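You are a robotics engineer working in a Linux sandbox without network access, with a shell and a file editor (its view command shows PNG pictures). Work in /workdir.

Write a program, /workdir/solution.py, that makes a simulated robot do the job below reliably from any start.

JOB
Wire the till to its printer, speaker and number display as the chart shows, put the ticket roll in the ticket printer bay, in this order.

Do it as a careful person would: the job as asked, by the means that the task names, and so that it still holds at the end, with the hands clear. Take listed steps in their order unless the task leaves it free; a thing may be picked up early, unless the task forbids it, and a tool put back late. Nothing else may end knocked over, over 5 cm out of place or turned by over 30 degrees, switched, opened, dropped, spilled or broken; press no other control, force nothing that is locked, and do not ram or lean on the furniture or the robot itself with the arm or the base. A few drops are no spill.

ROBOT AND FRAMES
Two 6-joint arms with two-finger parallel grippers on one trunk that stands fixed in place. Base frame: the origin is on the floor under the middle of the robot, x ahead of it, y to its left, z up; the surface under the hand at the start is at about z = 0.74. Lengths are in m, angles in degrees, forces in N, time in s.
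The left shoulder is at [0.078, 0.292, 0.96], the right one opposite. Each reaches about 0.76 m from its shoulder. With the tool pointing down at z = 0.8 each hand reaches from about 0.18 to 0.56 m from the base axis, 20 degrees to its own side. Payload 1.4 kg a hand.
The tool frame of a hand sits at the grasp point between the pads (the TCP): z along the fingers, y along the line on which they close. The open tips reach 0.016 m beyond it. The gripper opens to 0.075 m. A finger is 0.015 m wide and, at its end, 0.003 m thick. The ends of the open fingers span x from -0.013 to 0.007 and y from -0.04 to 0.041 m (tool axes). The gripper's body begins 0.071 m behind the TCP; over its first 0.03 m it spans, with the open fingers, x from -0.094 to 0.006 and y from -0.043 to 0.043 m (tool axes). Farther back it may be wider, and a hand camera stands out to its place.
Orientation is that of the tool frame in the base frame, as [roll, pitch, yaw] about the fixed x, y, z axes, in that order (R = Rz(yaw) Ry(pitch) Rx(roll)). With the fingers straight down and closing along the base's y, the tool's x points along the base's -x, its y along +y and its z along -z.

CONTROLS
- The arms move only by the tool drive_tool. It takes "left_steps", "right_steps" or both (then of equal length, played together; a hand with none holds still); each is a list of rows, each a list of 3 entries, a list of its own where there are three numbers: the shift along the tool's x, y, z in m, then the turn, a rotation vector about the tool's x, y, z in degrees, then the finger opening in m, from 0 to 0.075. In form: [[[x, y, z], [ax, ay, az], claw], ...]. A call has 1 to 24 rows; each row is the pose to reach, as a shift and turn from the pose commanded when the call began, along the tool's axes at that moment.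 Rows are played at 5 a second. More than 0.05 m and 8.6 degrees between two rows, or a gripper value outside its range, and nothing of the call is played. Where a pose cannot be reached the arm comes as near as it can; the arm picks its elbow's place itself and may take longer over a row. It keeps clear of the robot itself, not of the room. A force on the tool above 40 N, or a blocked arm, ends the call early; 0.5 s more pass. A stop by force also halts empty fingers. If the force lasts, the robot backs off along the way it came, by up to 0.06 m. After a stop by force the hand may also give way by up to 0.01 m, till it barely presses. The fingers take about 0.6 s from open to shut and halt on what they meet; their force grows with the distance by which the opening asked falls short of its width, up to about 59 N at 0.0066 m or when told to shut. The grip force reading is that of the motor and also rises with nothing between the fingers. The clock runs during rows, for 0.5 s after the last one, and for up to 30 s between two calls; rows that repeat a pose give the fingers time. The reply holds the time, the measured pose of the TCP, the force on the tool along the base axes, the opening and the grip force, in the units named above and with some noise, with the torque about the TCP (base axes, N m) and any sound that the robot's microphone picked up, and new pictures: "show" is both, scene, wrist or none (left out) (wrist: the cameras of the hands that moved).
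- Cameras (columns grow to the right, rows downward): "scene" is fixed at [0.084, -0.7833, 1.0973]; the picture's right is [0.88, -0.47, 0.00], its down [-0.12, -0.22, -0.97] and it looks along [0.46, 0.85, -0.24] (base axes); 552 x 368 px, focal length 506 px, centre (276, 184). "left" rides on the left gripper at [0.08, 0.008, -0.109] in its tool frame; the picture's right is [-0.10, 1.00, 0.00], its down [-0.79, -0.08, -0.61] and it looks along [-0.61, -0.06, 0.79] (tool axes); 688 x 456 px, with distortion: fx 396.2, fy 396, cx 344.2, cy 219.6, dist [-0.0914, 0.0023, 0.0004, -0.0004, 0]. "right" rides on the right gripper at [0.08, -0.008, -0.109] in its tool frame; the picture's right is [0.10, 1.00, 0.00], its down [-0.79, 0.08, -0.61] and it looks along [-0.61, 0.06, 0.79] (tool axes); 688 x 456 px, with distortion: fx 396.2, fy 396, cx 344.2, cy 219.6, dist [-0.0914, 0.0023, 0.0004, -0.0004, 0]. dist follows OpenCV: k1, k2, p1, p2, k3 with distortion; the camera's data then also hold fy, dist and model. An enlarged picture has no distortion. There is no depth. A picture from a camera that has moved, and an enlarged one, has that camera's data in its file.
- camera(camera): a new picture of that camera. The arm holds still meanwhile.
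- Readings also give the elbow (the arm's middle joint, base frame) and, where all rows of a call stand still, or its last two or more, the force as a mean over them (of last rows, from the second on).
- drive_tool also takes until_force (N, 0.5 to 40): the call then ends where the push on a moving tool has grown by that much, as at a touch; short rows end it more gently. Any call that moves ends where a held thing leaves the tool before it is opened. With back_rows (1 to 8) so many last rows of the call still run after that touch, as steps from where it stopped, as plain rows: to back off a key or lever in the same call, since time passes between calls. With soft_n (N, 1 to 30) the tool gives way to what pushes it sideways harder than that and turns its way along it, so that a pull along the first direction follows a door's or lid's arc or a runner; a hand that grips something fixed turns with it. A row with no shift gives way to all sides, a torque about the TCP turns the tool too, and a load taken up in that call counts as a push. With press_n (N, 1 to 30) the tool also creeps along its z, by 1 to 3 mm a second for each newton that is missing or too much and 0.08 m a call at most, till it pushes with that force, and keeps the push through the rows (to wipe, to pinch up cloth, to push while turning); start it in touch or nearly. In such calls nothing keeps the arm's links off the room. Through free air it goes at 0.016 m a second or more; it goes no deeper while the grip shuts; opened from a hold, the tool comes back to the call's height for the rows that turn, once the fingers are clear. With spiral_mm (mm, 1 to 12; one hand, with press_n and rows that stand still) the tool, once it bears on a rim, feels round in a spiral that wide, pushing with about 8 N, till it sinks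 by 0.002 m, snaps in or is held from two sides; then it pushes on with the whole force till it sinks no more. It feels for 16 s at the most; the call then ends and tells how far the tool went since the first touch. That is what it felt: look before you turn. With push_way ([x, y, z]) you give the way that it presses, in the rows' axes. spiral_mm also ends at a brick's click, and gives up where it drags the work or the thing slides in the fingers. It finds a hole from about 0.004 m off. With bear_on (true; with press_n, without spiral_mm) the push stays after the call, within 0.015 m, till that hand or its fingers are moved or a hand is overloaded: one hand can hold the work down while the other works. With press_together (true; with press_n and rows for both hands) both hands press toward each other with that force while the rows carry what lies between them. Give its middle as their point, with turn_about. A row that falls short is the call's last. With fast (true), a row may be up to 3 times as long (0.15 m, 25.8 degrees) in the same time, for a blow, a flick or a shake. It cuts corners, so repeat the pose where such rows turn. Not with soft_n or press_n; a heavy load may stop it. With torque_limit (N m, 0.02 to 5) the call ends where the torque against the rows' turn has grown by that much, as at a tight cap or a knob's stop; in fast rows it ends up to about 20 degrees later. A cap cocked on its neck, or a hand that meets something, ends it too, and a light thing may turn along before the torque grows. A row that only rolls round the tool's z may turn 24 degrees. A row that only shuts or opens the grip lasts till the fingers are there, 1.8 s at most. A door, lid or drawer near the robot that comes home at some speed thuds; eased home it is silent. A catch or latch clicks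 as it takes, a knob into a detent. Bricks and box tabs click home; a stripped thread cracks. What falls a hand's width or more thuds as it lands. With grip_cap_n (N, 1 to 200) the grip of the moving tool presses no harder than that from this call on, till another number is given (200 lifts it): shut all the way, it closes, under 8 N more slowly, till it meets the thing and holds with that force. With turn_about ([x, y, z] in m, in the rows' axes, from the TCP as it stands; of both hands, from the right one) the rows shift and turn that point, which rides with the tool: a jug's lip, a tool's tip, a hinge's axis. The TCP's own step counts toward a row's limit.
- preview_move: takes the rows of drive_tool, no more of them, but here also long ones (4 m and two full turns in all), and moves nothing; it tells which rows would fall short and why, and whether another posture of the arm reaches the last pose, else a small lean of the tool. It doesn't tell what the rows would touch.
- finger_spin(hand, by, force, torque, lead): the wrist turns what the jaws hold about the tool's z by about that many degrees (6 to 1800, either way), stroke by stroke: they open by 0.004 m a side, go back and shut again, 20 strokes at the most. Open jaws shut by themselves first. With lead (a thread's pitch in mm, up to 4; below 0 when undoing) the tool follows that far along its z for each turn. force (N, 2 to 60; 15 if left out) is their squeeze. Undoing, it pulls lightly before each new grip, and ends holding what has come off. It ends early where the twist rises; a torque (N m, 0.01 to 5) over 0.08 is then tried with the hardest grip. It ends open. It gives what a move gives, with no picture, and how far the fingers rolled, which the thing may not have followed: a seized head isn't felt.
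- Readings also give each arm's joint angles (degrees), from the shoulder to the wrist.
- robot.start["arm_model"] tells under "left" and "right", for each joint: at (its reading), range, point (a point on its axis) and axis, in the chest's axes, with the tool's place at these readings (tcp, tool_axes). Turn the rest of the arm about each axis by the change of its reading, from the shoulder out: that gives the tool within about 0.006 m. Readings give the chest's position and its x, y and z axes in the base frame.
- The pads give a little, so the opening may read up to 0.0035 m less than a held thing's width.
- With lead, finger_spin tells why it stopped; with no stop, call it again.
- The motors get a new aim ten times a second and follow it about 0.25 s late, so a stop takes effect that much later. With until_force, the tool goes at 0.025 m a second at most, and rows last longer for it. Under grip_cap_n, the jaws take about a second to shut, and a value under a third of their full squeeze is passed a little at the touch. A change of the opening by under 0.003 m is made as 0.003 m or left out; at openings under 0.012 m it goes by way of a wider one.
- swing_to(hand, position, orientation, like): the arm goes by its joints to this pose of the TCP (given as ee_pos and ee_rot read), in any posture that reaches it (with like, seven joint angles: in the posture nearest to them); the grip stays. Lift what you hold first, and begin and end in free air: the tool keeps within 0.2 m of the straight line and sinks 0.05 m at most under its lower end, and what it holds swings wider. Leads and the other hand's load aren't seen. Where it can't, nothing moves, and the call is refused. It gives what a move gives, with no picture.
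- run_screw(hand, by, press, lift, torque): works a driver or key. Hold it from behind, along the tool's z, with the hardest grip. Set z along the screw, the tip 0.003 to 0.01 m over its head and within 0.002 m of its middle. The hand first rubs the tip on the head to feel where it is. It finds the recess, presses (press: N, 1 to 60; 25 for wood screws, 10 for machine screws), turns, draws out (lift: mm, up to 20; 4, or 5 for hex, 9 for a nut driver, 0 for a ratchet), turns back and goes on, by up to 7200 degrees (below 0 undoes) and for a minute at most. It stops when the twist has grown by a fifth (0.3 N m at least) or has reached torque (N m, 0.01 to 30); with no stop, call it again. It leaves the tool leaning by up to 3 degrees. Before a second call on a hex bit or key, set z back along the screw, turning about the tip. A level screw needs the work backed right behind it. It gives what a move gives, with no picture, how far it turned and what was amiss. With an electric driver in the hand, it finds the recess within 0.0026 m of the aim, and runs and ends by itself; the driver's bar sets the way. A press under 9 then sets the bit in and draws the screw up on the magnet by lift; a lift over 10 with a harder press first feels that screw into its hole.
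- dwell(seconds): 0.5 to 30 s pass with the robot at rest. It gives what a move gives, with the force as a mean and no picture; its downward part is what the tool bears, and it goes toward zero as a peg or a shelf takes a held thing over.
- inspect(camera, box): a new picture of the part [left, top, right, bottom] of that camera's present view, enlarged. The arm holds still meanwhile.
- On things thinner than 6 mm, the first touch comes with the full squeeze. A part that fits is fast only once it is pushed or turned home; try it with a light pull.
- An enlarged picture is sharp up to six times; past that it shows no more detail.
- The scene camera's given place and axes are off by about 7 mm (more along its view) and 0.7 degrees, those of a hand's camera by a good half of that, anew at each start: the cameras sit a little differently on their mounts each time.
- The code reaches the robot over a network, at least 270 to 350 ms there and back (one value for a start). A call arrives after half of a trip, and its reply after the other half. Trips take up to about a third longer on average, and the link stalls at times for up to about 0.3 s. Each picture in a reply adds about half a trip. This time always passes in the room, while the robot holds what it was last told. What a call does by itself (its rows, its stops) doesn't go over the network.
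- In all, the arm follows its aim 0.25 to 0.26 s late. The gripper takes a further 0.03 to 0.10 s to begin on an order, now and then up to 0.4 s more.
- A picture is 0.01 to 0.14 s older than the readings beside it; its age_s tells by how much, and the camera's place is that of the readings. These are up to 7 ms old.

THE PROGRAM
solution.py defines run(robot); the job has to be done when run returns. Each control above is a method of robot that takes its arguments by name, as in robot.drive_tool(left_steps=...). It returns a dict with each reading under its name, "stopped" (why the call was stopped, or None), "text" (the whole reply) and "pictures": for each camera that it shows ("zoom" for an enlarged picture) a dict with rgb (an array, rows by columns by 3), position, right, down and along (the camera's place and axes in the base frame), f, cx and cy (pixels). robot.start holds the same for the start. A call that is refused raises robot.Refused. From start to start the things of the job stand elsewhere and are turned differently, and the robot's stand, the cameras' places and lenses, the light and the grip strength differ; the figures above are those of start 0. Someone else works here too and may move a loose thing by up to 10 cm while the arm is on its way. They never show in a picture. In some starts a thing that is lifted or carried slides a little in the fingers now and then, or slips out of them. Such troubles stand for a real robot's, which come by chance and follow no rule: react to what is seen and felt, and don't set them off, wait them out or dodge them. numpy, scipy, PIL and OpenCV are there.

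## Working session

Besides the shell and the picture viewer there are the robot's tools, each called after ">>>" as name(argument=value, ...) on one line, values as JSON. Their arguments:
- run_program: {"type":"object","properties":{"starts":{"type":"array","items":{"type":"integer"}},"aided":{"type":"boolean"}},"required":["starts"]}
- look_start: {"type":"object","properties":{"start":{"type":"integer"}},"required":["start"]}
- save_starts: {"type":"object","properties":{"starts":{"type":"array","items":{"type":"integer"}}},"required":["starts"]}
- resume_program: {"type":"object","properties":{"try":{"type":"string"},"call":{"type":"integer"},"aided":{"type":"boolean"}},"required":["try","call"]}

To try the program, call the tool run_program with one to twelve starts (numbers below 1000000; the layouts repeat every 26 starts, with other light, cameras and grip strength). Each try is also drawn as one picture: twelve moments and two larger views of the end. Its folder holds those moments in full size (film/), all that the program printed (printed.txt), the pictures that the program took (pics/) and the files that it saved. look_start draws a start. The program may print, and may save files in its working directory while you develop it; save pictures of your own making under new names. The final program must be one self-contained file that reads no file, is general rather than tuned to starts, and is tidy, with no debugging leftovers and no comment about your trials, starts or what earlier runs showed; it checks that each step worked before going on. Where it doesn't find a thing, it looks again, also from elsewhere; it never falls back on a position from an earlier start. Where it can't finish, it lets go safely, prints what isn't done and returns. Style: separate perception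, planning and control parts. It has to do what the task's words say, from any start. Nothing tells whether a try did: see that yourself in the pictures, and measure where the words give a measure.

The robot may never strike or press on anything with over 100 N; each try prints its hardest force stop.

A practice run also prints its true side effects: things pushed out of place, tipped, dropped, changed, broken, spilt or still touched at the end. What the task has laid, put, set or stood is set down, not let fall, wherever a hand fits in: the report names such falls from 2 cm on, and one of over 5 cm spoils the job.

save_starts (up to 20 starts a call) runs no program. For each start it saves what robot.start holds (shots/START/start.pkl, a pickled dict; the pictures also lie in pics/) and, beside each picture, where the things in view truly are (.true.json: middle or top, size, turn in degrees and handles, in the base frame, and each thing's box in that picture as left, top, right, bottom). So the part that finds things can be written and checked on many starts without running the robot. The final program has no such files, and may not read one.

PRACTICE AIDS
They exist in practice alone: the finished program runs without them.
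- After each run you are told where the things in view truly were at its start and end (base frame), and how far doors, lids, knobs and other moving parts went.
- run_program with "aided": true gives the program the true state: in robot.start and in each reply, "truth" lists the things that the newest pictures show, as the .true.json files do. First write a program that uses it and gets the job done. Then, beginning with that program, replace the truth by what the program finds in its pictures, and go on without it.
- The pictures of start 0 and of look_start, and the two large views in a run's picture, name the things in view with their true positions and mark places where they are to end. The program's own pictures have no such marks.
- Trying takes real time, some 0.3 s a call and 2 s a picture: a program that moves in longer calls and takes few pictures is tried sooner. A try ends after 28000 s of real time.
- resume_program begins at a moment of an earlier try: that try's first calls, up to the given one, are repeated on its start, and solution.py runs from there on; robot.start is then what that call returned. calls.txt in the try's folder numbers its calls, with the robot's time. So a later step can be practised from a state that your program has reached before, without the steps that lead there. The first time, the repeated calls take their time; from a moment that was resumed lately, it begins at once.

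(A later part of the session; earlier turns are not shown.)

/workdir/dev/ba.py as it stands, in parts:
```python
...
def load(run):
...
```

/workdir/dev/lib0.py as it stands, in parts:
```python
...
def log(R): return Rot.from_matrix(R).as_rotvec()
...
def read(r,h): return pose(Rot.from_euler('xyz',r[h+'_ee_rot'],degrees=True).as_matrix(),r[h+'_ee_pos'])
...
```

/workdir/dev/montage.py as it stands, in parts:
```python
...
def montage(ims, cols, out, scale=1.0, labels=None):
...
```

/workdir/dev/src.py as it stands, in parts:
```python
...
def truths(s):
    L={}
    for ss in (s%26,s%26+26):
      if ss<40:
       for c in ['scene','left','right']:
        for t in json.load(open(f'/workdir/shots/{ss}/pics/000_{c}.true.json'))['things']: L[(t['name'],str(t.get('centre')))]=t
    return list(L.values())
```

```bash
cd /workdir; ls; ls src dev runs; wc -l src/*
```

```text
dev
pics
runs
shots
solution.py
src
start0
dev:
P.pkl
ba.py
ba2.py
fing.py
glyph.py
kinfit.py
lib0.py
m0.png
m1.png
m2.png
montage.py
poses.pkl
sfm.pkl
sfm.py
src.py
steps.py
t_row.py
tri.py
v1.py
v2.py
wire.py
x0.pkl

runs:
002_start1
004_start0
005_start0
005_start26
006_start0

src:
10_base.py
20_models.py
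30_camera.py
40_world.py
  140 src/10_base.py
  143 src/20_models.py
  107 src/30_camera.py
  219 src/40_world.py
  609 total
```

```bash
cd /workdir; cat src/10_base.py src/20_models.py
```

```text
"""Wires a till to its printer, speaker and number display, then loads the ticket roll.

Parts: models of the things, geometry and kinematics, perception, planning, control, the job.
Lengths are in metres and angles in radians unless a name or comment says otherwise.
"""
import itertools
from dataclasses import dataclass, field
from functools import lru_cache

import cv2
import numpy as np
from scipy import ndimage
from scipy.optimize import least_squares
from scipy.spatial.transform import Rotation

MM = 0.001
DEG = np.pi / 180
TABLE_Z = 0.74
UP = np.array([0.0, 0.0, 1.0])
HANDS = ("left", "right")


# ======================================================================================
# Geometry and kinematics
# ======================================================================================

def turn(vector):
    """Rotation matrix of a rotation vector."""
    return cv2.Rodrigues(np.asarray(vector, float))[0]


def turn_vector(matrix):
    return Rotation.from_matrix(matrix).as_rotvec()


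def frame(axes=None, origin=(0, 0, 0)):
    pose = np.eye(4)
    if axes is not None:
        pose[:3, :3] = axes
    pose[:3, 3] = origin
    return pose


def inverse(pose):
    return frame(pose[:3, :3].T, -pose[:3, :3].T @ pose[:3, 3])


def carry(pose, points):
    """Points given in a frame, expressed in that frame's parent."""
    return np.asarray(points, float) @ pose[:3, :3].T + pose[:3, 3]


def nudged(pose, step):
    """The pose shifted by step[:3] and turned by step[3:], both in its own axes."""
    return pose @ frame(turn(step[3:]), step[:3])


def shifted(pose, shift):
    return frame(pose[:3, :3], pose[:3, 3] + shift)


def gap(start, end):
    """The step that nudges start onto end."""
    between = inverse(start) @ end
    return np.r_[between[:3, 3], turn_vector(between[:3, :3])]


def level_frame(x, y, heading, z=TABLE_Z):
    return frame(turn(UP * heading), (x, y, z))


def heading_of(pose):
    return np.arctan2(pose[1, 0], pose[0, 0])


def wrapped(angle):
    return (angle + np.pi) % (2 * np.pi) - np.pi


def unit(vector):
    return vector / np.linalg.norm(vector, axis=-1, keepdims=True)


def tool_axes(heading, tilt):
    """Fingers down and closing across the heading, then tilted so that they point along it."""
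    return turn(UP * heading) @ turn([0, -tilt, 0]) @ np.diag([-1.0, 1.0, -1.0])


def jacobian(function, x, step=1e-6):
    """Value and numerical derivative of a vector function."""
    value = function(x)
    return value, np.stack([(function(x + e) - value) / step for e in np.eye(len(x)) * step], axis=1)


class Kinematics:
    """The six moving joints of one arm, in the base frame."""

    def __init__(self, start, hand):
        model = start["arm_model"][hand]
        self.moving = [i for i, (low, high) in enumerate(model["range"]) if high > low]
        chest = np.array(start["chest position"])
        self.home = np.radians(model["at"])[self.moving]
        self.limits = np.radians(model["range"])[self.moving]
        self.points = np.array(model["point"])[self.moving] + chest
        self.axes = unit(np.array(model["axis"])[self.moving])
        axes = Rotation.from_matrix(np.array(model["tool_axes"]).T).as_matrix()
        self.tool = frame(axes, np.array(model["tcp"]) + chest)

    def chain(self, joints):
        """Tool pose, and each joint's point and axis."""
        pose, points, axes = np.eye(4), [], []
        for point, axis, angle in zip(self.points, self.axes, joints - self.home):
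            points.append(carry(pose, point))
            axes.append(pose[:3, :3] @ axis)
            rotation = turn(axis * angle)
            pose = pose @ frame(rotation, point - rotation @ point)
        return pose @ self.tool, np.array(points), np.array(axes)

    def motion(self, joints):
        """Tool pose, and the tool's step (in its own axes) for each radian of each joint."""
        pose, points, axes = self.chain(joints)
        rotation = pose[:3, :3]
        return pose, np.hstack([np.cross(axes, pose[:3, 3] - points) @ rotation, axes @ rotation]).T

    def solve(self, goal, joints=None):
        """Joint angles that reach the pose, or None."""
        joints = self.home.copy() if joints is None else joints.copy()
        weight = np.array([1, 1, 1, 0.2, 0.2, 0.2])
        for _ in range(40):
            pose, motion = self.motion(joints)
            error, motion = gap(pose, goal) * weight, motion * weight[:, None]
            if np.linalg.norm(error) < 0.2 * MM:
                return joints
            step = np.linalg.solve(motion.T @ motion + 1e-4 * np.eye(6), motion.T @ error)
            joints = np.clip(joints + step / max(1, np.abs(step).max() / 0.4), *self.limits.T)
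        return None

    def room(self, joints):
        """Angle left to the nearest joint stop."""
        return min((joints - self.limits[:, 0]).min(), (self.limits[:, 1] - joints).min())


# ======================================================================================
# Models of the things
# ======================================================================================

# Bold capitals of the printed labels, 100 units high: advance, then outline and holes as x y pairs.
GLYPHS = {
    "A": (105, "4 0 40 100 65 100 101 0 80 0 72 26 33 26 25 0", "38 41 66 41 52 85"),
    "D": (105, "10 0 10 100 47 100 69 97 85 87 96 70 99 50 96 31 86 14 71 4 52 0",
          "31 16 50 16 65 20 75 33 78 50 75 67 65 79 47 84 31 84"),
    "E": (97, "10 0 10 100 88 100 88 84 31 84 31 59 84 59 84 43 31 43 31 16 91 16 91 0"),
    "I": (40.4, "10 0 10 100 31 100 31 0"),
    "K": (105, "10 0 10 100 31 100 31 55 76 100 100 100 58 58 104 0 79 0 43 46 31 36 31 0"),
    "L": (88.8, "10 0 10 100 31 100 31 16 84 16 84 0"),
    "N": (105, "10 0 10 100 34 100 77 24 77 100 95 100 95 0 71 0 28 76 28 0"),
    "P": (97, "10 0 10 100 55 100 72 97 84 89 91 77 92 66 88 53 79 42 68 37 55 35 31 35 31 0",
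          "31 51 53 51 65 55 71 67 66 79 52 84 31 84"),
    "R": (105, "10 0 10 100 60 100 76 98 88 92 96 81 97 70 95 58 87 48 75 42 102 0 78 0 55 38 31 38 31 0",
          "31 54 58 54 71 58 76 69 71 80 58 84 31 84"),
    "S": (97, "4 26 24 29 29 20 38 15 49 14 64 17 71 27 67 36 55 41 30 47 16 55 9 64 8 75 12 88 24 98 48 101 "
              "70 98 82 90 89 75 68 73 62 83 48 87 33 84 28 74 33 66 47 61 71 55 85 46 91 30 87 13 74 2 48 -1 "
              "25 1 11 11"),
    "T": (88.8, "34 0 34 84 2 84 2 100 87 100 87 84 55 84 55 0"),
    "Y": (83.6, "25 0 25 41 -11 100 11 100 35 58 60 100 82 100 46 41 46 0"),
    "8": (80.8, "40 101 24 99 12 91 7 76 11 61 24 52 10 45 4 28 8 12 21 2 40 -2 60 2 73 12 77 28 71 45 57 52 "
                "70 61 74 76 69 91 57 99",
          "40 45 51 41 56 29 52 17 40 13 29 17 25 29 30 41", "40 87 50 83 53 73 50 63 40 59 31 63 28 73 31 83"),
}


def box_outline(u, v, width, height):
    return np.array([(-1, -1), (-1, 1), (1, 1), (1, -1)]) * (width / 2, height / 2) + (u, v)


def disc_outline(u, v, diameter, corners=32):
    angles = np.arange(corners) * 2 * np.pi / corners
    return np.c_[np.cos(angles), np.sin(angles)] * diameter / 2 + (u, v)


def lettering(word, u, v, width, height):
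    """The outlines of each letter of a word whose middle is at (u, v)."""
    letters, pen = [], 0
    for letter in word:
        advance, *outlines = GLYPHS[letter]
        letters.append([np.array(o.split(), float).reshape(-1, 2) + (pen, 0) for o in outlines])
        pen += advance
    left, right = letters[0][0][:, 0].min(), letters[-1][0][:, 0].max()
    scale = (width / (right - left), height / 100)
    return [[(o - ((left + right) / 2, 50)) * scale + (u, v) for o in letter] for letter in letters]


@dataclass(eq=False)
class Face:
    """What is printed on the side of a device that carries its sockets.

    Places are in mm: u to the right of the face's middle, v above the table. The device's frame
    stands at u = v = 0, with x pointing into the device.
    """
    paint: float
    ink: float
    shapes: list = field(default_factory=list)
    marks: list = field(default_factory=list)
    landmarks: list = field(default_factory=list)
    sockets: dict = field(default_factory=dict)

    def add(self, outlines, shade, margin=None):
        """Prints a shape; with a margin, it also becomes a mark to measure by."""
        self.shapes.append((outlines, shade))
        if margin is not None:
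            corners = np.vstack(outlines)
            self.marks.append((*(corners.min(0) - margin), *(corners.max(0) + margin)))

    def add_socket(self, name, u, label):
        """Prints a socket and its label, given as (offset, width, height)."""
        size, (offset, width, height) = SOCKET_SIZES[name], label
        outline = box_outline if len(size) == 2 else disc_outline
        self.add([outline(u, SOCKET_V, *np.add(size, 2 * SOCKET_RIM))], 150, margin=0.8)
        self.add([outline(u, SOCKET_V, *size)], 30)
        self.sockets[name] = self.marks[-1]
        for letter in lettering(name.upper(), u + offset, LABEL_V, width, height):
            self.add(letter, self.ink, margin=1.4)
        self.landmarks.append((u - width / 2 - 3, SOCKET_V - 8, u + width / 2 + 3, LABEL_V + 7))


SOCKET_SIZES = {"printer": (12.6, 9.2), "speaker": (4.4,), "display": (6.4,)}
SOCKET_RIM, SOCKET_PROUD, SOCKET_V, LABEL_V = 0.8, 0.3, 42.0, 62.7


def make_faces():
    till, printer, speaker, display = Face(180, 35), Face(50, 240), Face(160, 35), Face(48, 230)
    till.add_socket("printer", -90, label=(0.0, 53.0, 8.6))
    till.add_socket("display", 20, label=(0.0, 53.5, 8.9))
    till.add_socket("speaker", 100, label=(-0.25, 54.35, 7.9))
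    for vents in np.split(np.linspace(-126.4, 127.3, 36), 12):
        till.add([box_outline(u, 12.55, 2.4, 17) for u in vents], 50, margin=2.2)
    printer.add_socket("printer", 0, label=(0.2, 53.8, 8.6))
    speaker.add_socket("speaker", 0, label=(-0.05, 54.25, 7.9))
    for columns in np.split(np.linspace(-27, 27, 8), 4):
        for rows in np.split(81 + 7.48 * np.arange(6), 3):
            speaker.add([disc_outline(u, v, 3.7) for u in columns for v in rows], 35, margin=1.8)
    display.add_socket("display", 0, label=(0.2, 53.5, 8.9))
    display.add([box_outline(0, 110, 88, 58)], 22)
    for digit in lettering("88", -0.15, 109.65, 61.6, 39.5):
        display.add(digit, 100, margin=1.5)
    return {"till": till, "printer": printer, "speaker": speaker, "display": display}


FACES = make_faces()
DEVICES = tuple(FACES)


def face_points(uv, proud=0.0):
    """Places on a face, in mm, as points in the device's frame."""
    uv = np.asarray(uv, float)
    return np.stack([np.full(uv.shape[:-1], -proud), -uv[..., 0], uv[..., 1]], axis=-1) * MM


# Boxes (near x, far x, right y, left y, bottom z, top z) in each device's frame.
SOLIDS = {
    "till": [(0, 0.32, -0.145, 0.145, 0, 0.08), (0.014, 0.14, -0.125, 0.125, 0.08, 0.135),
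             (0.16, 0.30, -0.13, 0.13, 0.08, 0.092)],
    "printer": [(0, 0.115, -0.0525, 0.0525, 0, 0.102)],
    "speaker": [(0, 0.07, -0.0425, 0.0425, 0, 0.136)],
    "display": [(0, 0.04, -0.0525, 0.0525, 0, 0.146)],
}
# How far to the left of the till each device roughly stands; this only guides the search for it.
ROW = {"till": 0.0, "printer": 0.255, "speaker": -0.235, "display": -0.37}

OPEN = 0.075
CAMERA_AT = np.array([0.08, 0.0, -0.109])
# Sections through the end of a finger: z, front x, back x, thickness.
FINGER_END = ((0.016, -0.004, 0.005, 0.0028), (0.004, -0.0145, 0.0052, 0.0052), (-0.006, -0.023, 0.0055, 0.007))


def finger_end(side, opening):
    """Corners of the end of the finger on the +y (side 1) or -y (side -1) side, in the tool frame."""
    return np.array([(x, side * (opening / 2 + y), z) for z, front, back, thickness in FINGER_END
                     for x in (front, back) for y in (0, thickness)])


def box_corners(box):
    return np.array(list(itertools.product(box[:2], box[2:4], box[4:])), float)
```

```bash
cd /workdir; cat src/30_camera.py src/40_world.py
```

```text
# ======================================================================================
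# Perception: pictures, and the printed marks on the devices
# ======================================================================================

class Picture:
    """One picture, with the camera's pose as read and as best known (x right, y down, z ahead)."""

    def __init__(self, data):
        axes = Rotation.from_matrix(np.c_[data["right"], data["down"], data["along"]]).as_matrix()
        self.read_pose = self.pose = frame(axes, data["position"])
        self.focal = np.array([data["f"], data.get("fy", data["f"])])
        self.centre = np.array([data["cx"], data["cy"]]) - PIXEL_SHIFT
        self.lens = np.array(data.get("dist", np.zeros(5)), float)
        self.rgb = np.asarray(data["rgb"], np.float32)
        self.size = np.array(self.rgb.shape[1::-1])
        self.grey = self.rgb[..., :2].min(axis=2)

    def distorted(self, flat):
        k1, k2, p1, p2, k3 = self.lens[:5]
        x, y = flat[..., 0], flat[..., 1]
        r2 = np.minimum(x * x + y * y, 2.5)
        radial = 1 + r2 * (k1 + r2 * (k2 + r2 * k3))
        return np.stack([x * radial + 2 * p1 * x * y + p2 * (r2 + 2 * x * x),
                         y * radial + 2 * p2 * x * y + p1 * (r2 + 2 * y * y)], axis=-1)

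    def pixels(self, points, pose=None):
        local = carry(inverse(self.pose if pose is None else pose), points)
        return self.distorted(local[..., :2] / np.maximum(local[..., 2:], 1e-3)) * self.focal + self.centre

    def rays(self, pixels):
        seen = (np.asarray(pixels, float) - self.centre) / self.focal
        flat = seen.copy()
        for _ in range(8):
            flat += seen - self.distorted(flat)
        return unit(np.concatenate([flat, np.ones_like(flat[..., :1])], axis=-1)) @ self.pose[:3, :3].T

    def on_level(self, pixels, z):
        """Where the pixels' rays meet the level plane at height z."""
        rays, eye = self.rays(pixels), self.pose[:3, 3]
        return eye + rays * (z - eye[2]) / np.minimum(rays[..., 2:], -1e-3)

    def holds(self, pixels, margin=1):
        return np.all((pixels >= margin) & (pixels <= self.size - 1 - margin), axis=-1)

    def sample(self, image, pixels, interpolation=cv2.INTER_LINEAR):
        return cv2.remap(image, pixels.astype(np.float32), None, interpolation, borderMode=cv2.BORDER_REPLICATE)


PIXEL_SHIFT = 0.5
PRINT_STEP = 0.1


@lru_cache(maxsize=None)
def printed(device, area):
    """An area (left, bottom, right, top; mm) of a device's face, drawn from its model."""
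    left, bottom, right, top = area
    step = PRINT_STEP / 2
    image = np.full((round((top - bottom) / step), round((right - left) / step)), FACES[device].paint, np.uint8)
    for outlines, shade in FACES[device].shapes:
        corners = [np.round((((o - (left, top)) * (1, -1)) / step - 0.5) * 16).astype(np.int32) for o in outlines]
        cv2.fillPoly(image, corners, shade, shift=4)
    return cv2.resize(image, None, fx=0.5, fy=0.5, interpolation=cv2.INTER_AREA).astype(np.float32)


def peak(scores):
    """Sub-pixel place (column, row) and height of the highest score, or None at the border."""
    row, column = np.unravel_index(scores.argmax(), scores.shape)
    if not (0 < row < scores.shape[0] - 1 and 0 < column < scores.shape[1] - 1):
        return None
    lines = scores[row, column - 1:column + 2], scores[row - 1:row + 2, column]
    fine = [0.5 * (a - c) / min(a - 2 * b + c, -1e-9) for a, b, c in lines]
    return np.add((column, row), fine), scores[row, column]


def match_area(picture, device, pose, area, reach, least_scale=1.0):
    """Seeks an area of a face within reach (mm) of where it is expected.

    Gives its middle in the device's frame, the pixel that shows it and the correlation, or None.
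    """
    middle, size = np.add(area[:2], area[2:]) / 2, np.subtract(area[2:], area[:2])
    proud = SOCKET_PROUD if area in FACES[device].sockets.values() else 0.0
    probe = carry(pose, face_points(middle + np.array([(0, 0), (1, 0), (0, 1)])))
    sight = unit(probe[0] - picture.pose[:3, 3])
    pixels = picture.pixels(probe)
    scale = np.linalg.norm(pixels[1:] - pixels[0], axis=1)
    if (sight @ pose[:3, 0] < 0.25 or sight @ picture.pose[:3, 2] < 0.6 or scale.min() < least_scale
            or not picture.holds(pixels[0], margin=-reach * scale.min())):
        return None
    count = np.maximum(np.round(size * np.minimum(scale * (1.0 if reach > 4 else 2.0), 8)), 4).astype(int)
    step = size / count
    pad = np.ceil(reach / step).astype(int) + 1
    grid = np.stack(np.meshgrid(*[np.arange(n + 2 * p) - (n - 1) / 2 - p for n, p in zip(count, pad)]), axis=-1)
    where = picture.pixels(carry(pose, face_points(middle + grid * step * (1, -1), proud)))
    is_digit = device == "display" and area[1] > 80
    seen = picture.sample(picture.rgb[..., 0].copy() if is_digit else picture.grey, where, cv2.INTER_CUBIC)
    blur = 0.6 / scale / PRINT_STEP
    model = cv2.GaussianBlur(printed(device, area), (0, 0), blur[0], sigmaY=blur[1])
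    model = cv2.resize(model, tuple(count.tolist()), interpolation=cv2.INTER_AREA)
    found = peak(cv2.matchTemplate(seen, model, cv2.TM_CCOEFF_NORMED))
    if found is None:
        return None
    place = middle + (found[0] - pad) * step * (1, -1)
    if not picture.holds(picture.pixels(carry(pose, face_points(box_outline(*place, *size * 0.9)))), 0).all():
        return None
    return face_points(middle, proud), picture.pixels(carry(pose, face_points(place, proud))), found[1]


def match_fingertip(picture, tool, side, opening, reach):
    """Seeks a finger's end against a lighter ground; gives its tip in the tool frame and its pixel."""
    corners = finger_end(side, opening)
    outline = picture.pixels(carry(tool, corners))
    tip = corners[:4].mean(axis=0)
    expected = picture.pixels(carry(tool, tip))
    scale = picture.focal[0] * MM / np.linalg.norm(tip - CAMERA_AT)
    low, size = np.round(expected - np.array([8, 4]) * scale), np.round(np.array([16, 13]) * scale).astype(int)
    model = np.ones(size[::-1] * 4, np.float32)
    hull = cv2.convexHull(np.round((((outline - low) + 0.5) * 4 - 0.5) * 16).astype(np.int32))
    cv2.fillConvexPoly(model, hull, 0.0, shift=4)
    model = cv2.GaussianBlur(cv2.resize(model, tuple(size.tolist()), interpolation=cv2.INTER_AREA), (0, 0), 0.7)
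    pad = int(reach * scale)
    grid = np.stack(np.meshgrid(*[np.arange(-pad, n + pad) for n in size]), axis=-1) + low
    found = peak(cv2.matchTemplate(picture.sample(picture.rgb.max(axis=2), grid), model, cv2.TM_CCOEFF_NORMED))
    if found is None or found[1] < 0.88:
        return None
    return tip, expected + found[0] - pad


def yellowness(picture):
    rgb = cv2.GaussianBlur(picture.rgb, (0, 0), 1.5) + 1
    cast = np.median(rgb / rgb.mean(axis=2, keepdims=True), axis=(0, 1))
    rgb = rgb / cast
    brightness = rgb.max(axis=2)
    return (rgb[..., :2].min(axis=2) - rgb[..., 2]) / (brightness + 10), brightness / np.median(brightness)


def find_row(pictures):
    """Rough pose of the row of devices: where the cream, yellow and black boxes fit the colours best."""
    maps = []
    for picture in pictures:
        yellow, bright = yellowness(picture)
        cream, gold, dark = (yellow > 0.13) & (yellow < 0.47), yellow >= 0.47, (bright < 0.62) & (yellow < 0.13)
        grey = ~(cream | gold | dark)
        black = 0.5 * dark - 0.7 * grey
        looks = {"till": 1.0 * cream - grey, "speaker": 2.0 * gold - grey, "printer": black, "display": black}
        maps.append({d: cv2.GaussianBlur(m.astype(np.float32), (0, 0), 3) for d, m in looks.items()})
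    inner = {}
    for device, boxes in SOLIDS.items():
        box = np.add(boxes[0], np.tile([0.012, -0.012], 3))
        counts = (4, 4, 2) if device == "till" else (2, 2, 3)
        lines = [np.linspace(box[2 * i], box[2 * i + 1], n) for i, n in enumerate(counts)]
        inner[device] = np.array(list(itertools.product(*lines))) + (0, ROW[device], 0)

    def best(xs, ys, headings):
        places = np.array([(x, y, 0) for x in xs for y in ys])
        results = []
        for heading in headings:
            score = np.zeros(len(places))
            for (picture, looks), device in itertools.product(zip(pictures, maps), DEVICES):
                points = places[:, None] + carry(level_frame(0, 0, heading), inner[device])
                pixels = picture.pixels(points)
                seen = picture.holds(pixels) & ((points - picture.pose[:3, 3]) @ picture.pose[:3, 2] > 0.05)
                score += (picture.sample(looks[device], pixels) * seen).sum(axis=1)
            results.append((score.max(), *places[score.argmax(), :2], heading))
        return max(results)

    _, x, y, heading = best(np.arange(0.2, 0.8, 0.025), np.arange(-0.6, 0.6, 0.025), np.arange(-72, 73, 8) * DEG)
    near = np.linspace(-1, 1, 9)
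    score, x, y, heading = best(x + 0.03 * near, y + 0.03 * near, heading + 10 * DEG * near)
    return level_frame(x, y, heading), score


class World:
    """Estimate of where the devices stand and of how each hand and its camera differ from their readings.

    An iterated Kalman filter. For each arm it holds steady joint offsets, the joints' play, which
    changes as the arm moves, and the error of the camera's mount.
    """
    OFFSET_SPREAD = np.array([1.2, 1.5, 1.5, 3.5, 1.5, 1.5]) * DEG
    PLAY_SPREAD = np.array([0.28, 0.15, 0.15, 0.25, 0.25, 0.35]) * DEG
    MOUNT_SPREAD = np.array([7 * MM, 5 * MM, 8 * MM, 0.5 * DEG, 0.5 * DEG, 0.5 * DEG])
    DEVICE_SPREAD = np.array([0.03, 0.04, 8 * DEG])

    def __init__(self, kinematics):
        self.kinematics = kinematics
        spreads = {device: self.DEVICE_SPREAD for device in DEVICES}
        for hand in HANDS:
            spreads.update({(hand, "offset"): self.OFFSET_SPREAD, (hand, "play"): self.PLAY_SPREAD,
                            (hand, "mount"): self.MOUNT_SPREAD})
        ends = np.cumsum([len(s) for s in spreads.values()])
        self.part = {name: np.arange(end - len(s), end) for (name, s), end in zip(spreads.items(), ends)}
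        self.state = np.zeros(ends[-1])
        self.covariance = np.diag(np.concatenate(list(spreads.values())) ** 2)
        self.readings = {}
        self.found = set()
        self.fingers_seen = set()

    def place_row(self, row):
        for device in DEVICES:
            self.state[self.part[device]] = (*carry(row, (0, ROW[device], 0))[:2], heading_of(row))
            self.lose(device)

    def lose(self, device):
        self.blend(device, 0.0, self.DEVICE_SPREAD)
        self.found.discard(device)

    def blend(self, name, keep, spread):
        """Keeps a share of what is known about a part of the state and adds fresh uncertainty."""
        part, keep = self.part[name], np.broadcast_to(keep, len(spread))
        self.covariance[part] *= keep[:, None]
        self.covariance[:, part] *= keep
        self.covariance[part, part] += np.square(spread)

    def note_reading(self, hand, tool, joints):
        if hand in self.readings:
            keep = np.exp(-np.abs(joints - self.readings[hand][1]) / (0.5 * DEG))
            self.state[self.part[hand, "play"]] *= keep
            self.blend((hand, "play"), keep, self.PLAY_SPREAD * np.sqrt(1 - keep ** 2))
        self.readings[hand] = tool, joints

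    def device(self, name, state=None):
        return level_frame(*(self.state if state is None else state)[self.part[name]])

    def socket(self, device, name):
        """Frame at the mouth of a socket, x pointing into it."""
        area = FACES[device].sockets[name]
        return self.device(device) @ frame(None, face_points(np.add(area[:2], area[2:]) / 2, SOCKET_PROUD))

    def joint_errors(self, hand, state=None):
        state = self.state if state is None else state
        return state[self.part[hand, "offset"]] + state[self.part[hand, "play"]]

    def tool(self, hand, state=None):
        """Where the hand truly is."""
        read, joints = self.readings[hand]
        chain = self.kinematics[hand].chain
        return read @ inverse(chain(joints)[0]) @ chain(joints + self.joint_errors(hand, state))[0]

    def camera(self, hand, picture, state=None):
        state = self.state if state is None else state
        pivot = frame(None, CAMERA_AT)
        mount = nudged(pivot, state[self.part[hand, "mount"]]) @ inverse(pivot)
        return self.tool(hand, state) @ mount @ inverse(self.readings[hand][0]) @ picture.read_pose

    def solve(self, hand, picture, sightings, noise, start):
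        """The state and covariance that best explain sightings (owner, point, pixel), and who agrees."""
        owners = np.array([s[0] for s in sightings])
        points, pixels = (np.array([s[i] for s in sightings]) for i in (1, 2))
        noise = np.where(owners == "tool", 2 * noise, noise)[:, None]
        active = np.concatenate([self.part[hand, kind] for kind in ("offset", "play", "mount")]
                                + [self.part[d] for d in DEVICES if d in owners])
        state = start.copy()

        def misfit(values):
            trial = state.copy()
            trial[active] = values
            placed = np.empty_like(points)
            for owner in set(owners):
                pose = self.tool(hand, trial) if owner == "tool" else self.device(owner, trial)
                placed[owners == owner] = carry(pose, points[owners == owner])
            return ((picture.pixels(placed, self.camera(hand, picture, trial)) - pixels) / noise).ravel()

        prior = np.linalg.inv(self.covariance)
        for tolerance in (100, 30, 10, 4, 2.5, 2.5):
            error, slope = jacobian(misfit, state[active])
            distance = np.linalg.norm(error.reshape(-1, 2), axis=1)
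            weight = np.repeat(1 / (1 + (distance / tolerance) ** 2) ** 2, 2)
            information, pull = prior.copy(), prior @ (state - self.state)
            information[np.ix_(active, active)] += slope.T @ (slope * weight[:, None])
            pull[active] += slope.T @ (weight * error)
            state -= np.linalg.solve(information, pull)
        return state, np.linalg.inv(information), distance < 4

    def search(self, picture, device):
        """Sightings of a device's labels, sought widely and at several distances."""
        best = []
        for depth, twist in itertools.product(np.arange(-0.06, 0.061, 0.02), (-8 * DEG, 0, 8 * DEG)):
            pose = nudged(self.device(device), (depth, 0, 0, 0, 0, twist))
            found = [match_area(picture, device, pose, area, 60, 0.6) for area in FACES[device].landmarks]
            found = [f for f in found if f and f[2] > 0.62]
            best = max(best, found, key=lambda group: sum(f[2] - 0.5 for f in group))
        return [(device, *f[:2]) for f in best]

    def sightings(self, picture, state, kind, reach, least_score, devices):
        found = []
        for device in devices:
            for area in getattr(FACES[device], kind):
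                match = match_area(picture, device, self.device(device, state), area, reach,
                                   0.6 if kind == "landmarks" else 1.2)
                if match and match[2] > least_score:
                    found.append((device, *match[:2]))
        return found

    def observe(self, hand, picture, opening, seek=()):
        """Takes in a picture of a hand's camera and sets its pose. Gives the marks that it confirmed."""
        self.blend("till", 1.0, np.array([0.3 * MM, 0.3 * MM, 0.05 * DEG]))
        state = self.state
        picture.pose = self.camera(hand, picture)
        noise = 0.25 if picture.lens.any() else 0.4
        tips = []
        if opening > OPEN - 0.5 * MM and picture.lens.any():
            reach = 3 if hand in self.fingers_seen else 16
            tips = [match_fingertip(picture, self.tool(hand), side, OPEN, reach) for side in (-1, 1)]
            tips = [("tool", *tip) for tip in tips] if all(tips) else []
        rough = self.sightings(picture, state, "landmarks", 14, 0.65, self.found)
        for device in set(seek) - self.found:
            rough += self.search(picture, device)
        devices = self.found | {s[0] for s in rough}
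        if rough:
            state = self.solve(hand, picture, tips + rough, 1.5 * picture.focal[0] / 400, state)[0]
        for reach, least_score, slack in ((3.4, 0.78, 3), (1.6, 0.8, 1)):
            picture.pose = self.camera(hand, picture, state)
            seen = self.sightings(picture, state, "marks", reach, least_score, devices)
            seen = tips + [s for s in seen if s[0] in self.found or sum(o[0] == s[0] for o in seen) >= 5]
            if not seen:
                picture.pose = self.camera(hand, picture)
                return []
            state, covariance, agree = self.solve(hand, picture, seen, noise * slack, state)
        self.state, self.covariance = state, (covariance + covariance.T) / 2
        picture.pose = self.camera(hand, picture)
        seen = [s for s, ok in zip(seen, agree) if ok]
        if sum(s[0] == "tool" for s in seen) == 2:
            self.fingers_seen.add(hand)
        self.found |= {d for d in DEVICES if sum(s[0] == d for s in seen) >= 5}
        return [s for s in seen if s[0] != "tool"]
```

```bash
cd /workdir; cat dev/src.py dev/lib0.py dev/montage.py; cat solution.py | tail -80
```

```text
import os
os.environ['OMP_NUM_THREADS']='1';os.environ['OPENBLAS_NUM_THREADS']='1'
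import glob,sys,pickle,time,json
sys.path.insert(0,'/workdir/dev')
from montage import montage
for _f in sorted(glob.glob('/workdir/src/*.py')): exec(compile(open(_f).read(),_f,'exec'))
np.set_printoptions(suppress=True,linewidth=200,precision=2)
U=np.array([MM]*3+[DEG]*3)
def rtool(r,h): return frame(Rotation.from_euler('xyz',r[h+'_ee_rot'],degrees=True).as_matrix(),r[h+'_ee_pos'])
def truths(s):
    L={}
    for ss in (s%26,s%26+26):
      if ss<40:
       for c in ['scene','left','right']:
        for t in json.load(open(f'/workdir/shots/{ss}/pics/000_{c}.true.json'))['things']: L[(t['name'],str(t.get('centre')))]=t
    return list(L.values())
import numpy as np, time, pickle, os
from scipy.spatial.transform import Rotation as Rot
def rv(v): return Rot.from_rotvec(v).as_matrix()
def log(R): return Rot.from_matrix(R).as_rotvec()
def pose(R,p):
    T=np.eye(4);T[:3,:3]=R;T[:3,3]=p;return T
def toolR(psi,t):
    psi,t=np.radians([psi,t])
    z=np.array([np.sin(t)*np.cos(psi),np.sin(t)*np.sin(psi),-np.cos(t)]);y=np.array([-np.sin(psi),np.cos(psi),0])
    return np.c_[np.cross(y,z),y,z]
def read(r,h): return pose(Rot.from_euler('xyz',r[h+'_ee_rot'],degrees=True).as_matrix(),r[h+'_ee_pos'])
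class Arm:
    def __init__(s,robot,h):
        s.robot=robot;s.h=h;s.r=robot.start;s.cmd=read(s.r,h);s.w=0.075
    def go(s,T,w=None,step=0.04,ang=7,hold=0,**kw):
        if w is not None: s.w=w
        while True:
            D=np.linalg.inv(s.cmd)@T
            d=D[:3,3];a=log(D[:3,:3])
            n=max(1,int(np.ceil(max(np.linalg.norm(d)/step,np.degrees(np.linalg.norm(a))/ang))))
            m=min(n,24-hold)
            rows=[[list(d*k/n),list(np.degrees(a)*k/n),s.w] for k in range(1,m+1)]
            rows+= [rows[-1]]*hold
            s.r=s.robot.drive_tool(**{s.h+'_steps':rows},**kw)
            s.cmd=s.cmd@pose(rv(a*m/n),d*m/n)
            if m==n or s.r['stopped']: return s.r
    def err(s):
        M=read(s.r,s.h)
        return np.round((M[:3,3]-s.cmd[:3,3])*1000,1),np.round(np.degrees(log(M[:3,:3]@s.cmd[:3,:3].T)),2)
def project(pic,P):
    P=np.atleast_2d(P)-pic['position']
    x=P@pic['right']/(P@pic['along']);y=P@pic['down']/(P@pic['along'])
    if 'dist' in pic:
        r2=x*x+y*y;k=1+pic['dist'][0]*r2+pic['dist'][1]*r2*r2;x=x*k;y=y*k
    return np.c_[x*pic['f']+pic['cx'],y*pic.get('fy',pic['f'])+pic['cy']]
def zoombox(pic,P,z):
    u,v=project(pic,P)[0];H,W=pic['rgb'].shape[:2];w,h=W/z/2,H/z/2
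    u=np.clip(u,w,W-w);v=np.clip(v,h,H-h)
    return [int(u-w),int(v-h),int(u+w),int(v+h)]
import sys, cv2, numpy as np
def montage(ims, cols, out, scale=1.0, labels=None):
    ims=[cv2.imread(i) if isinstance(i,str) else i for i in ims]
    ims=[cv2.resize(i,None,fx=scale,fy=scale,interpolation=cv2.INTER_AREA if scale<1 else cv2.INTER_CUBIC) for i in ims]
    h=max(i.shape[0] for i in ims); w=max(i.shape[1] for i in ims)
    rows=(len(ims)+cols-1)//cols
    M=np.zeros((rows*h,cols*w,3),np.uint8)
    for k,i in enumerate(ims):
        r,c=divmod(k,cols); 
        i=i.copy()
        if labels: cv2.putText(i,str(labels[k]),(5,20),0,0.6,(0,255,255),2)
        M[r*h:r*h+i.shape[0],c*w:c*w+i.shape[1]]=i
    cv2.imwrite(out,M)
if __name__=='__main__':
    out=sys.argv[1]; cols=int(sys.argv[2]); scale=float(sys.argv[3])
    fs=sys.argv[4:]
    montage(fs,cols,out,scale,[f.split('/')[-1][:-4] if 'shots' not in f else f.split('/')[1] for f in fs])
import numpy as np, time, pickle, os
from scipy.spatial.transform import Rotation as Rot
def rv(v): return Rot.from_rotvec(v).as_matrix()
def log(R): return Rot.from_matrix(R).as_rotvec()
def pose(R,p):
    T=np.eye(4);T[:3,:3]=R;T[:3,3]=p;return T
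def toolR(psi,t):
    psi,t=np.radians([psi,t])
    z=np.array([np.sin(t)*np.cos(psi),np.sin(t)*np.sin(psi),-np.cos(t)]);y=np.array([-np.sin(psi),np.cos(psi),0])
    return np.c_[np.cross(y,z),y,z]
def read(r,h): return pose(Rot.from_euler('xyz',r[h+'_ee_rot'],degrees=True).as_matrix(),r[h+'_ee_pos'])
class Arm:
    def __init__(s,robot,h):
        s.robot=robot;s.h=h;s.r=robot.start;s.cmd=read(s.r,h);s.w=0.075
    def go(s,T,w=None,step=0.04,ang=7,hold=0,**kw):
        if w is not None: s.w=w
        while True:
            D=np.linalg.inv(s.cmd)@T
            d=D[:3,3];a=log(D[:3,:3])
            n=max(1,int(np.ceil(max(np.linalg.norm(d)/step,np.degrees(np.linalg.norm(a))/ang))))
            m=min(n,24-hold)
            rows=[[list(d*k/n),list(np.degrees(a)*k/n),s.w] for k in range(1,m+1)]
            rows+= [rows[-1]]*hold
            s.r=s.robot.drive_tool(**{s.h+'_steps':rows},**kw)
            s.cmd=s.cmd@pose(rv(a*m/n),d*m/n)
            if m==n or s.r['stopped']: return s.r
    def err(s):
        M=read(s.r,s.h)
        return np.round((M[:3,3]-s.cmd[:3,3])*1000,1),np.round(np.degrees(log(M[:3,:3]@s.cmd[:3,:3].T)),2)
def project(pic,P):
    P=np.atleast_2d(P)-pic['position']
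    x=P@pic['right']/(P@pic['along']);y=P@pic['down']/(P@pic['along'])
    if 'dist' in pic:
        r2=x*x+y*y;k=1+pic['dist'][0]*r2+pic['dist'][1]*r2*r2;x=x*k;y=y*k
    return np.c_[x*pic['f']+pic['cx'],y*pic.get('fy',pic['f'])+pic['cy']]
def zoombox(pic,P,z):
    u,v=project(pic,P)[0];H,W=pic['rgb'].shape[:2];w,h=W/z/2,H/z/2
    u=np.clip(u,w,W-w);v=np.clip(v,h,H-h)
    return [int(u-w),int(v-h),int(u+w),int(v+h)]
def run(robot):
    L=Arm(robot,'left');R=Arm(robot,'right')
    log_=[robot.start]
    def rec(r,tag=None,A=None): r['tag']=tag;r['cmd']=None if A is None else A.cmd.copy();log_.append(r); return r
    for w in (0.075,0.012):
        r=rec(R.go(pose(toolR(-31.5,0),[0.35,-0.35,0.97]),w=w,show='both',hold=4),'finger')
        rec(robot.inspect(camera='scene',box=zoombox(r['pictures']['scene'],[0.35,-0.35,1.06],1.3)),'side')
    r=rec(R.go(pose(toolR(58.5,0),[0.35,-0.35,0.97]),w=0.03,show='both',hold=4),'finger')
    r=rec(R.go(pose(toolR(0,-10),[0.35,-0.42,0.9]),w=0.012,show='wrist',hold=4),'finger')
    rec(robot.inspect(camera='right',box=[258,130,430,244]),'tips')
    r=rec(R.go(R.cmd,w=0.075,show='wrist',hold=4),'finger')
    rec(robot.inspect(camera='right',box=[200,120,500,320]),'tips')
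    for A,P,h in ((L,[0.43,0.139,0.746],-12),(R,[0.416,-0.01,0.746],-25),(L,[0.448,0.067,0.746],4)):
        for psi,t,dz in [(0,10,0.05),(0,38,0.035),(35,30,0.05),(-30,30,0.05)]:
            if A is R: psi+=15
            r=rec(A.go(pose(toolR(h+psi,t),np.add(P,[0,0,dz])),show='wrist',hold=2),'plug')
            b=np.add(P,[0,0,0.008])
            rec(robot.inspect(camera=A.h,box=zoombox(r['pictures'][A.h],b,3)),'plug')
        A.go(pose(toolR(0,20),[0.36,0.3 if A is L else -0.3,0.92]))
    T=pose(toolR(5,40),[0.47,0.13,0.79])
    rec(L.go(T,show='wrist',hold=3),'step',L)
    for ax in (1,2,0):
        for d in [1]*6+[-1]*10+[1]*4:
            T=T.copy();T[ax,3]+=d*0.001
            rec(L.go(T,show='wrist',hold=1),'step',L)
    pickle.dump(log_,open('log.pkl','wb'))
```

```bash
cd /workdir; cat > dev/v3.py <<'E'
exec(open('/workdir/dev/src.py').read())
L=pickle.load(open('runs/006_start0/log.pkl','rb'))
ims=[]
for i,r in enumerate(L):
    if r.get('tag')=='plug' and 'zoom' in r['pictures']:
        ims.append(cv2.cvtColor(r['pictures']['zoom']['rgb'],cv2.COLOR_RGB2BGR))
montage(ims,4,'dev/m0.png',0.7)
print(len(ims))
print(json.dumps(truths(0),indent=0)[:2500])
E
python dev/v3.py | tr -d '\n' | head -c 3500
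```

```text
12[{"name": "blue lead","centre": [0.355,0.242,0.743],"corners": [[0.348,0.312,0.742],[0.316,0.188,0.742],[0.407,0.144,0.746],[0.442,0.31,0.746]],"top_z": 0.746},{"name": "blue plug","centre": [0.43,0.139,0.746],"size": [0.016,0.012,0.051],"yaw": -102.0,"tilt": 90,"foot_top_z": [0.74,0.752]},{"name": "blue plug","centre": [0.465,0.305,0.746],"size": [0.016,0.012,0.051],"yaw": -102.0,"tilt": 90,"foot_top_z": [0.74,0.752]},{"name": "green lead","centre": [0.318,-0.036,0.744],"corners": [[0.327,0.015,0.744],[0.284,-0.075,0.742],[0.339,-0.117,0.746],[0.394,0.0,0.746]],"top_z": 0.746,"box": [614,77,719,189]},{"name": "green plug","centre": [0.416,-0.01,0.746],"size": [0.012,0.012,0.052],"yaw": -115.0,"tilt": 90,"foot_top_z": [0.74,0.752],"box": [646,186,684,221]},{"name": "green plug","centre": [0.361,-0.127,0.746],"size": [0.012,0.012,0.052],"yaw": -114.0,"tilt": 90,"foot_top_z": [0.74,0.752],"box": [578,127,620,170]},{"name": "red lead","centre": [0.335,-0.114,0.743],"corners": [[0.426,0.065,0.746],[0.321,0.038,0.742],[0.321,-0.239,0.742],[0.458,-0.276,0.746]],"top_z": 0.747,"box": [440,61,719,216]},{"name": "red plug","centre": [0.448,0.067,0.746],"size": [0.012,0.012,0.048],"yaw": -86.0,"tilt": 90,"foot_top_z": [0.74,0.752],"box": [689,214,711,246]},{"name": "red plug","centre": [0.48,-0.275,0.746],"size": [0.012,0.012,0.048],"yaw": -87.0,"tilt": 90,"foot_top_z": [0.74,0.752],"box": [428,216,436,248]},{"name": "ticket roll","centre": [0.442,0.464,0.773],"size": [0.044,0.058,0.058],"yaw": -27.0,"tilt": 2,"foot_top_z": [0.743,0.803]},{"name": "roll holder","centre": [0.442,0.464,0.745],"size": [0.05,0.06,0.011],"yaw": -27.0,"tilt": 0,"foot_top_z": [0.74,0.751]},{"name": "ticket printer bay","top": [0.584,0.31,0.82],"size": [0.05,0.064],"yaw": -90.0}]
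```

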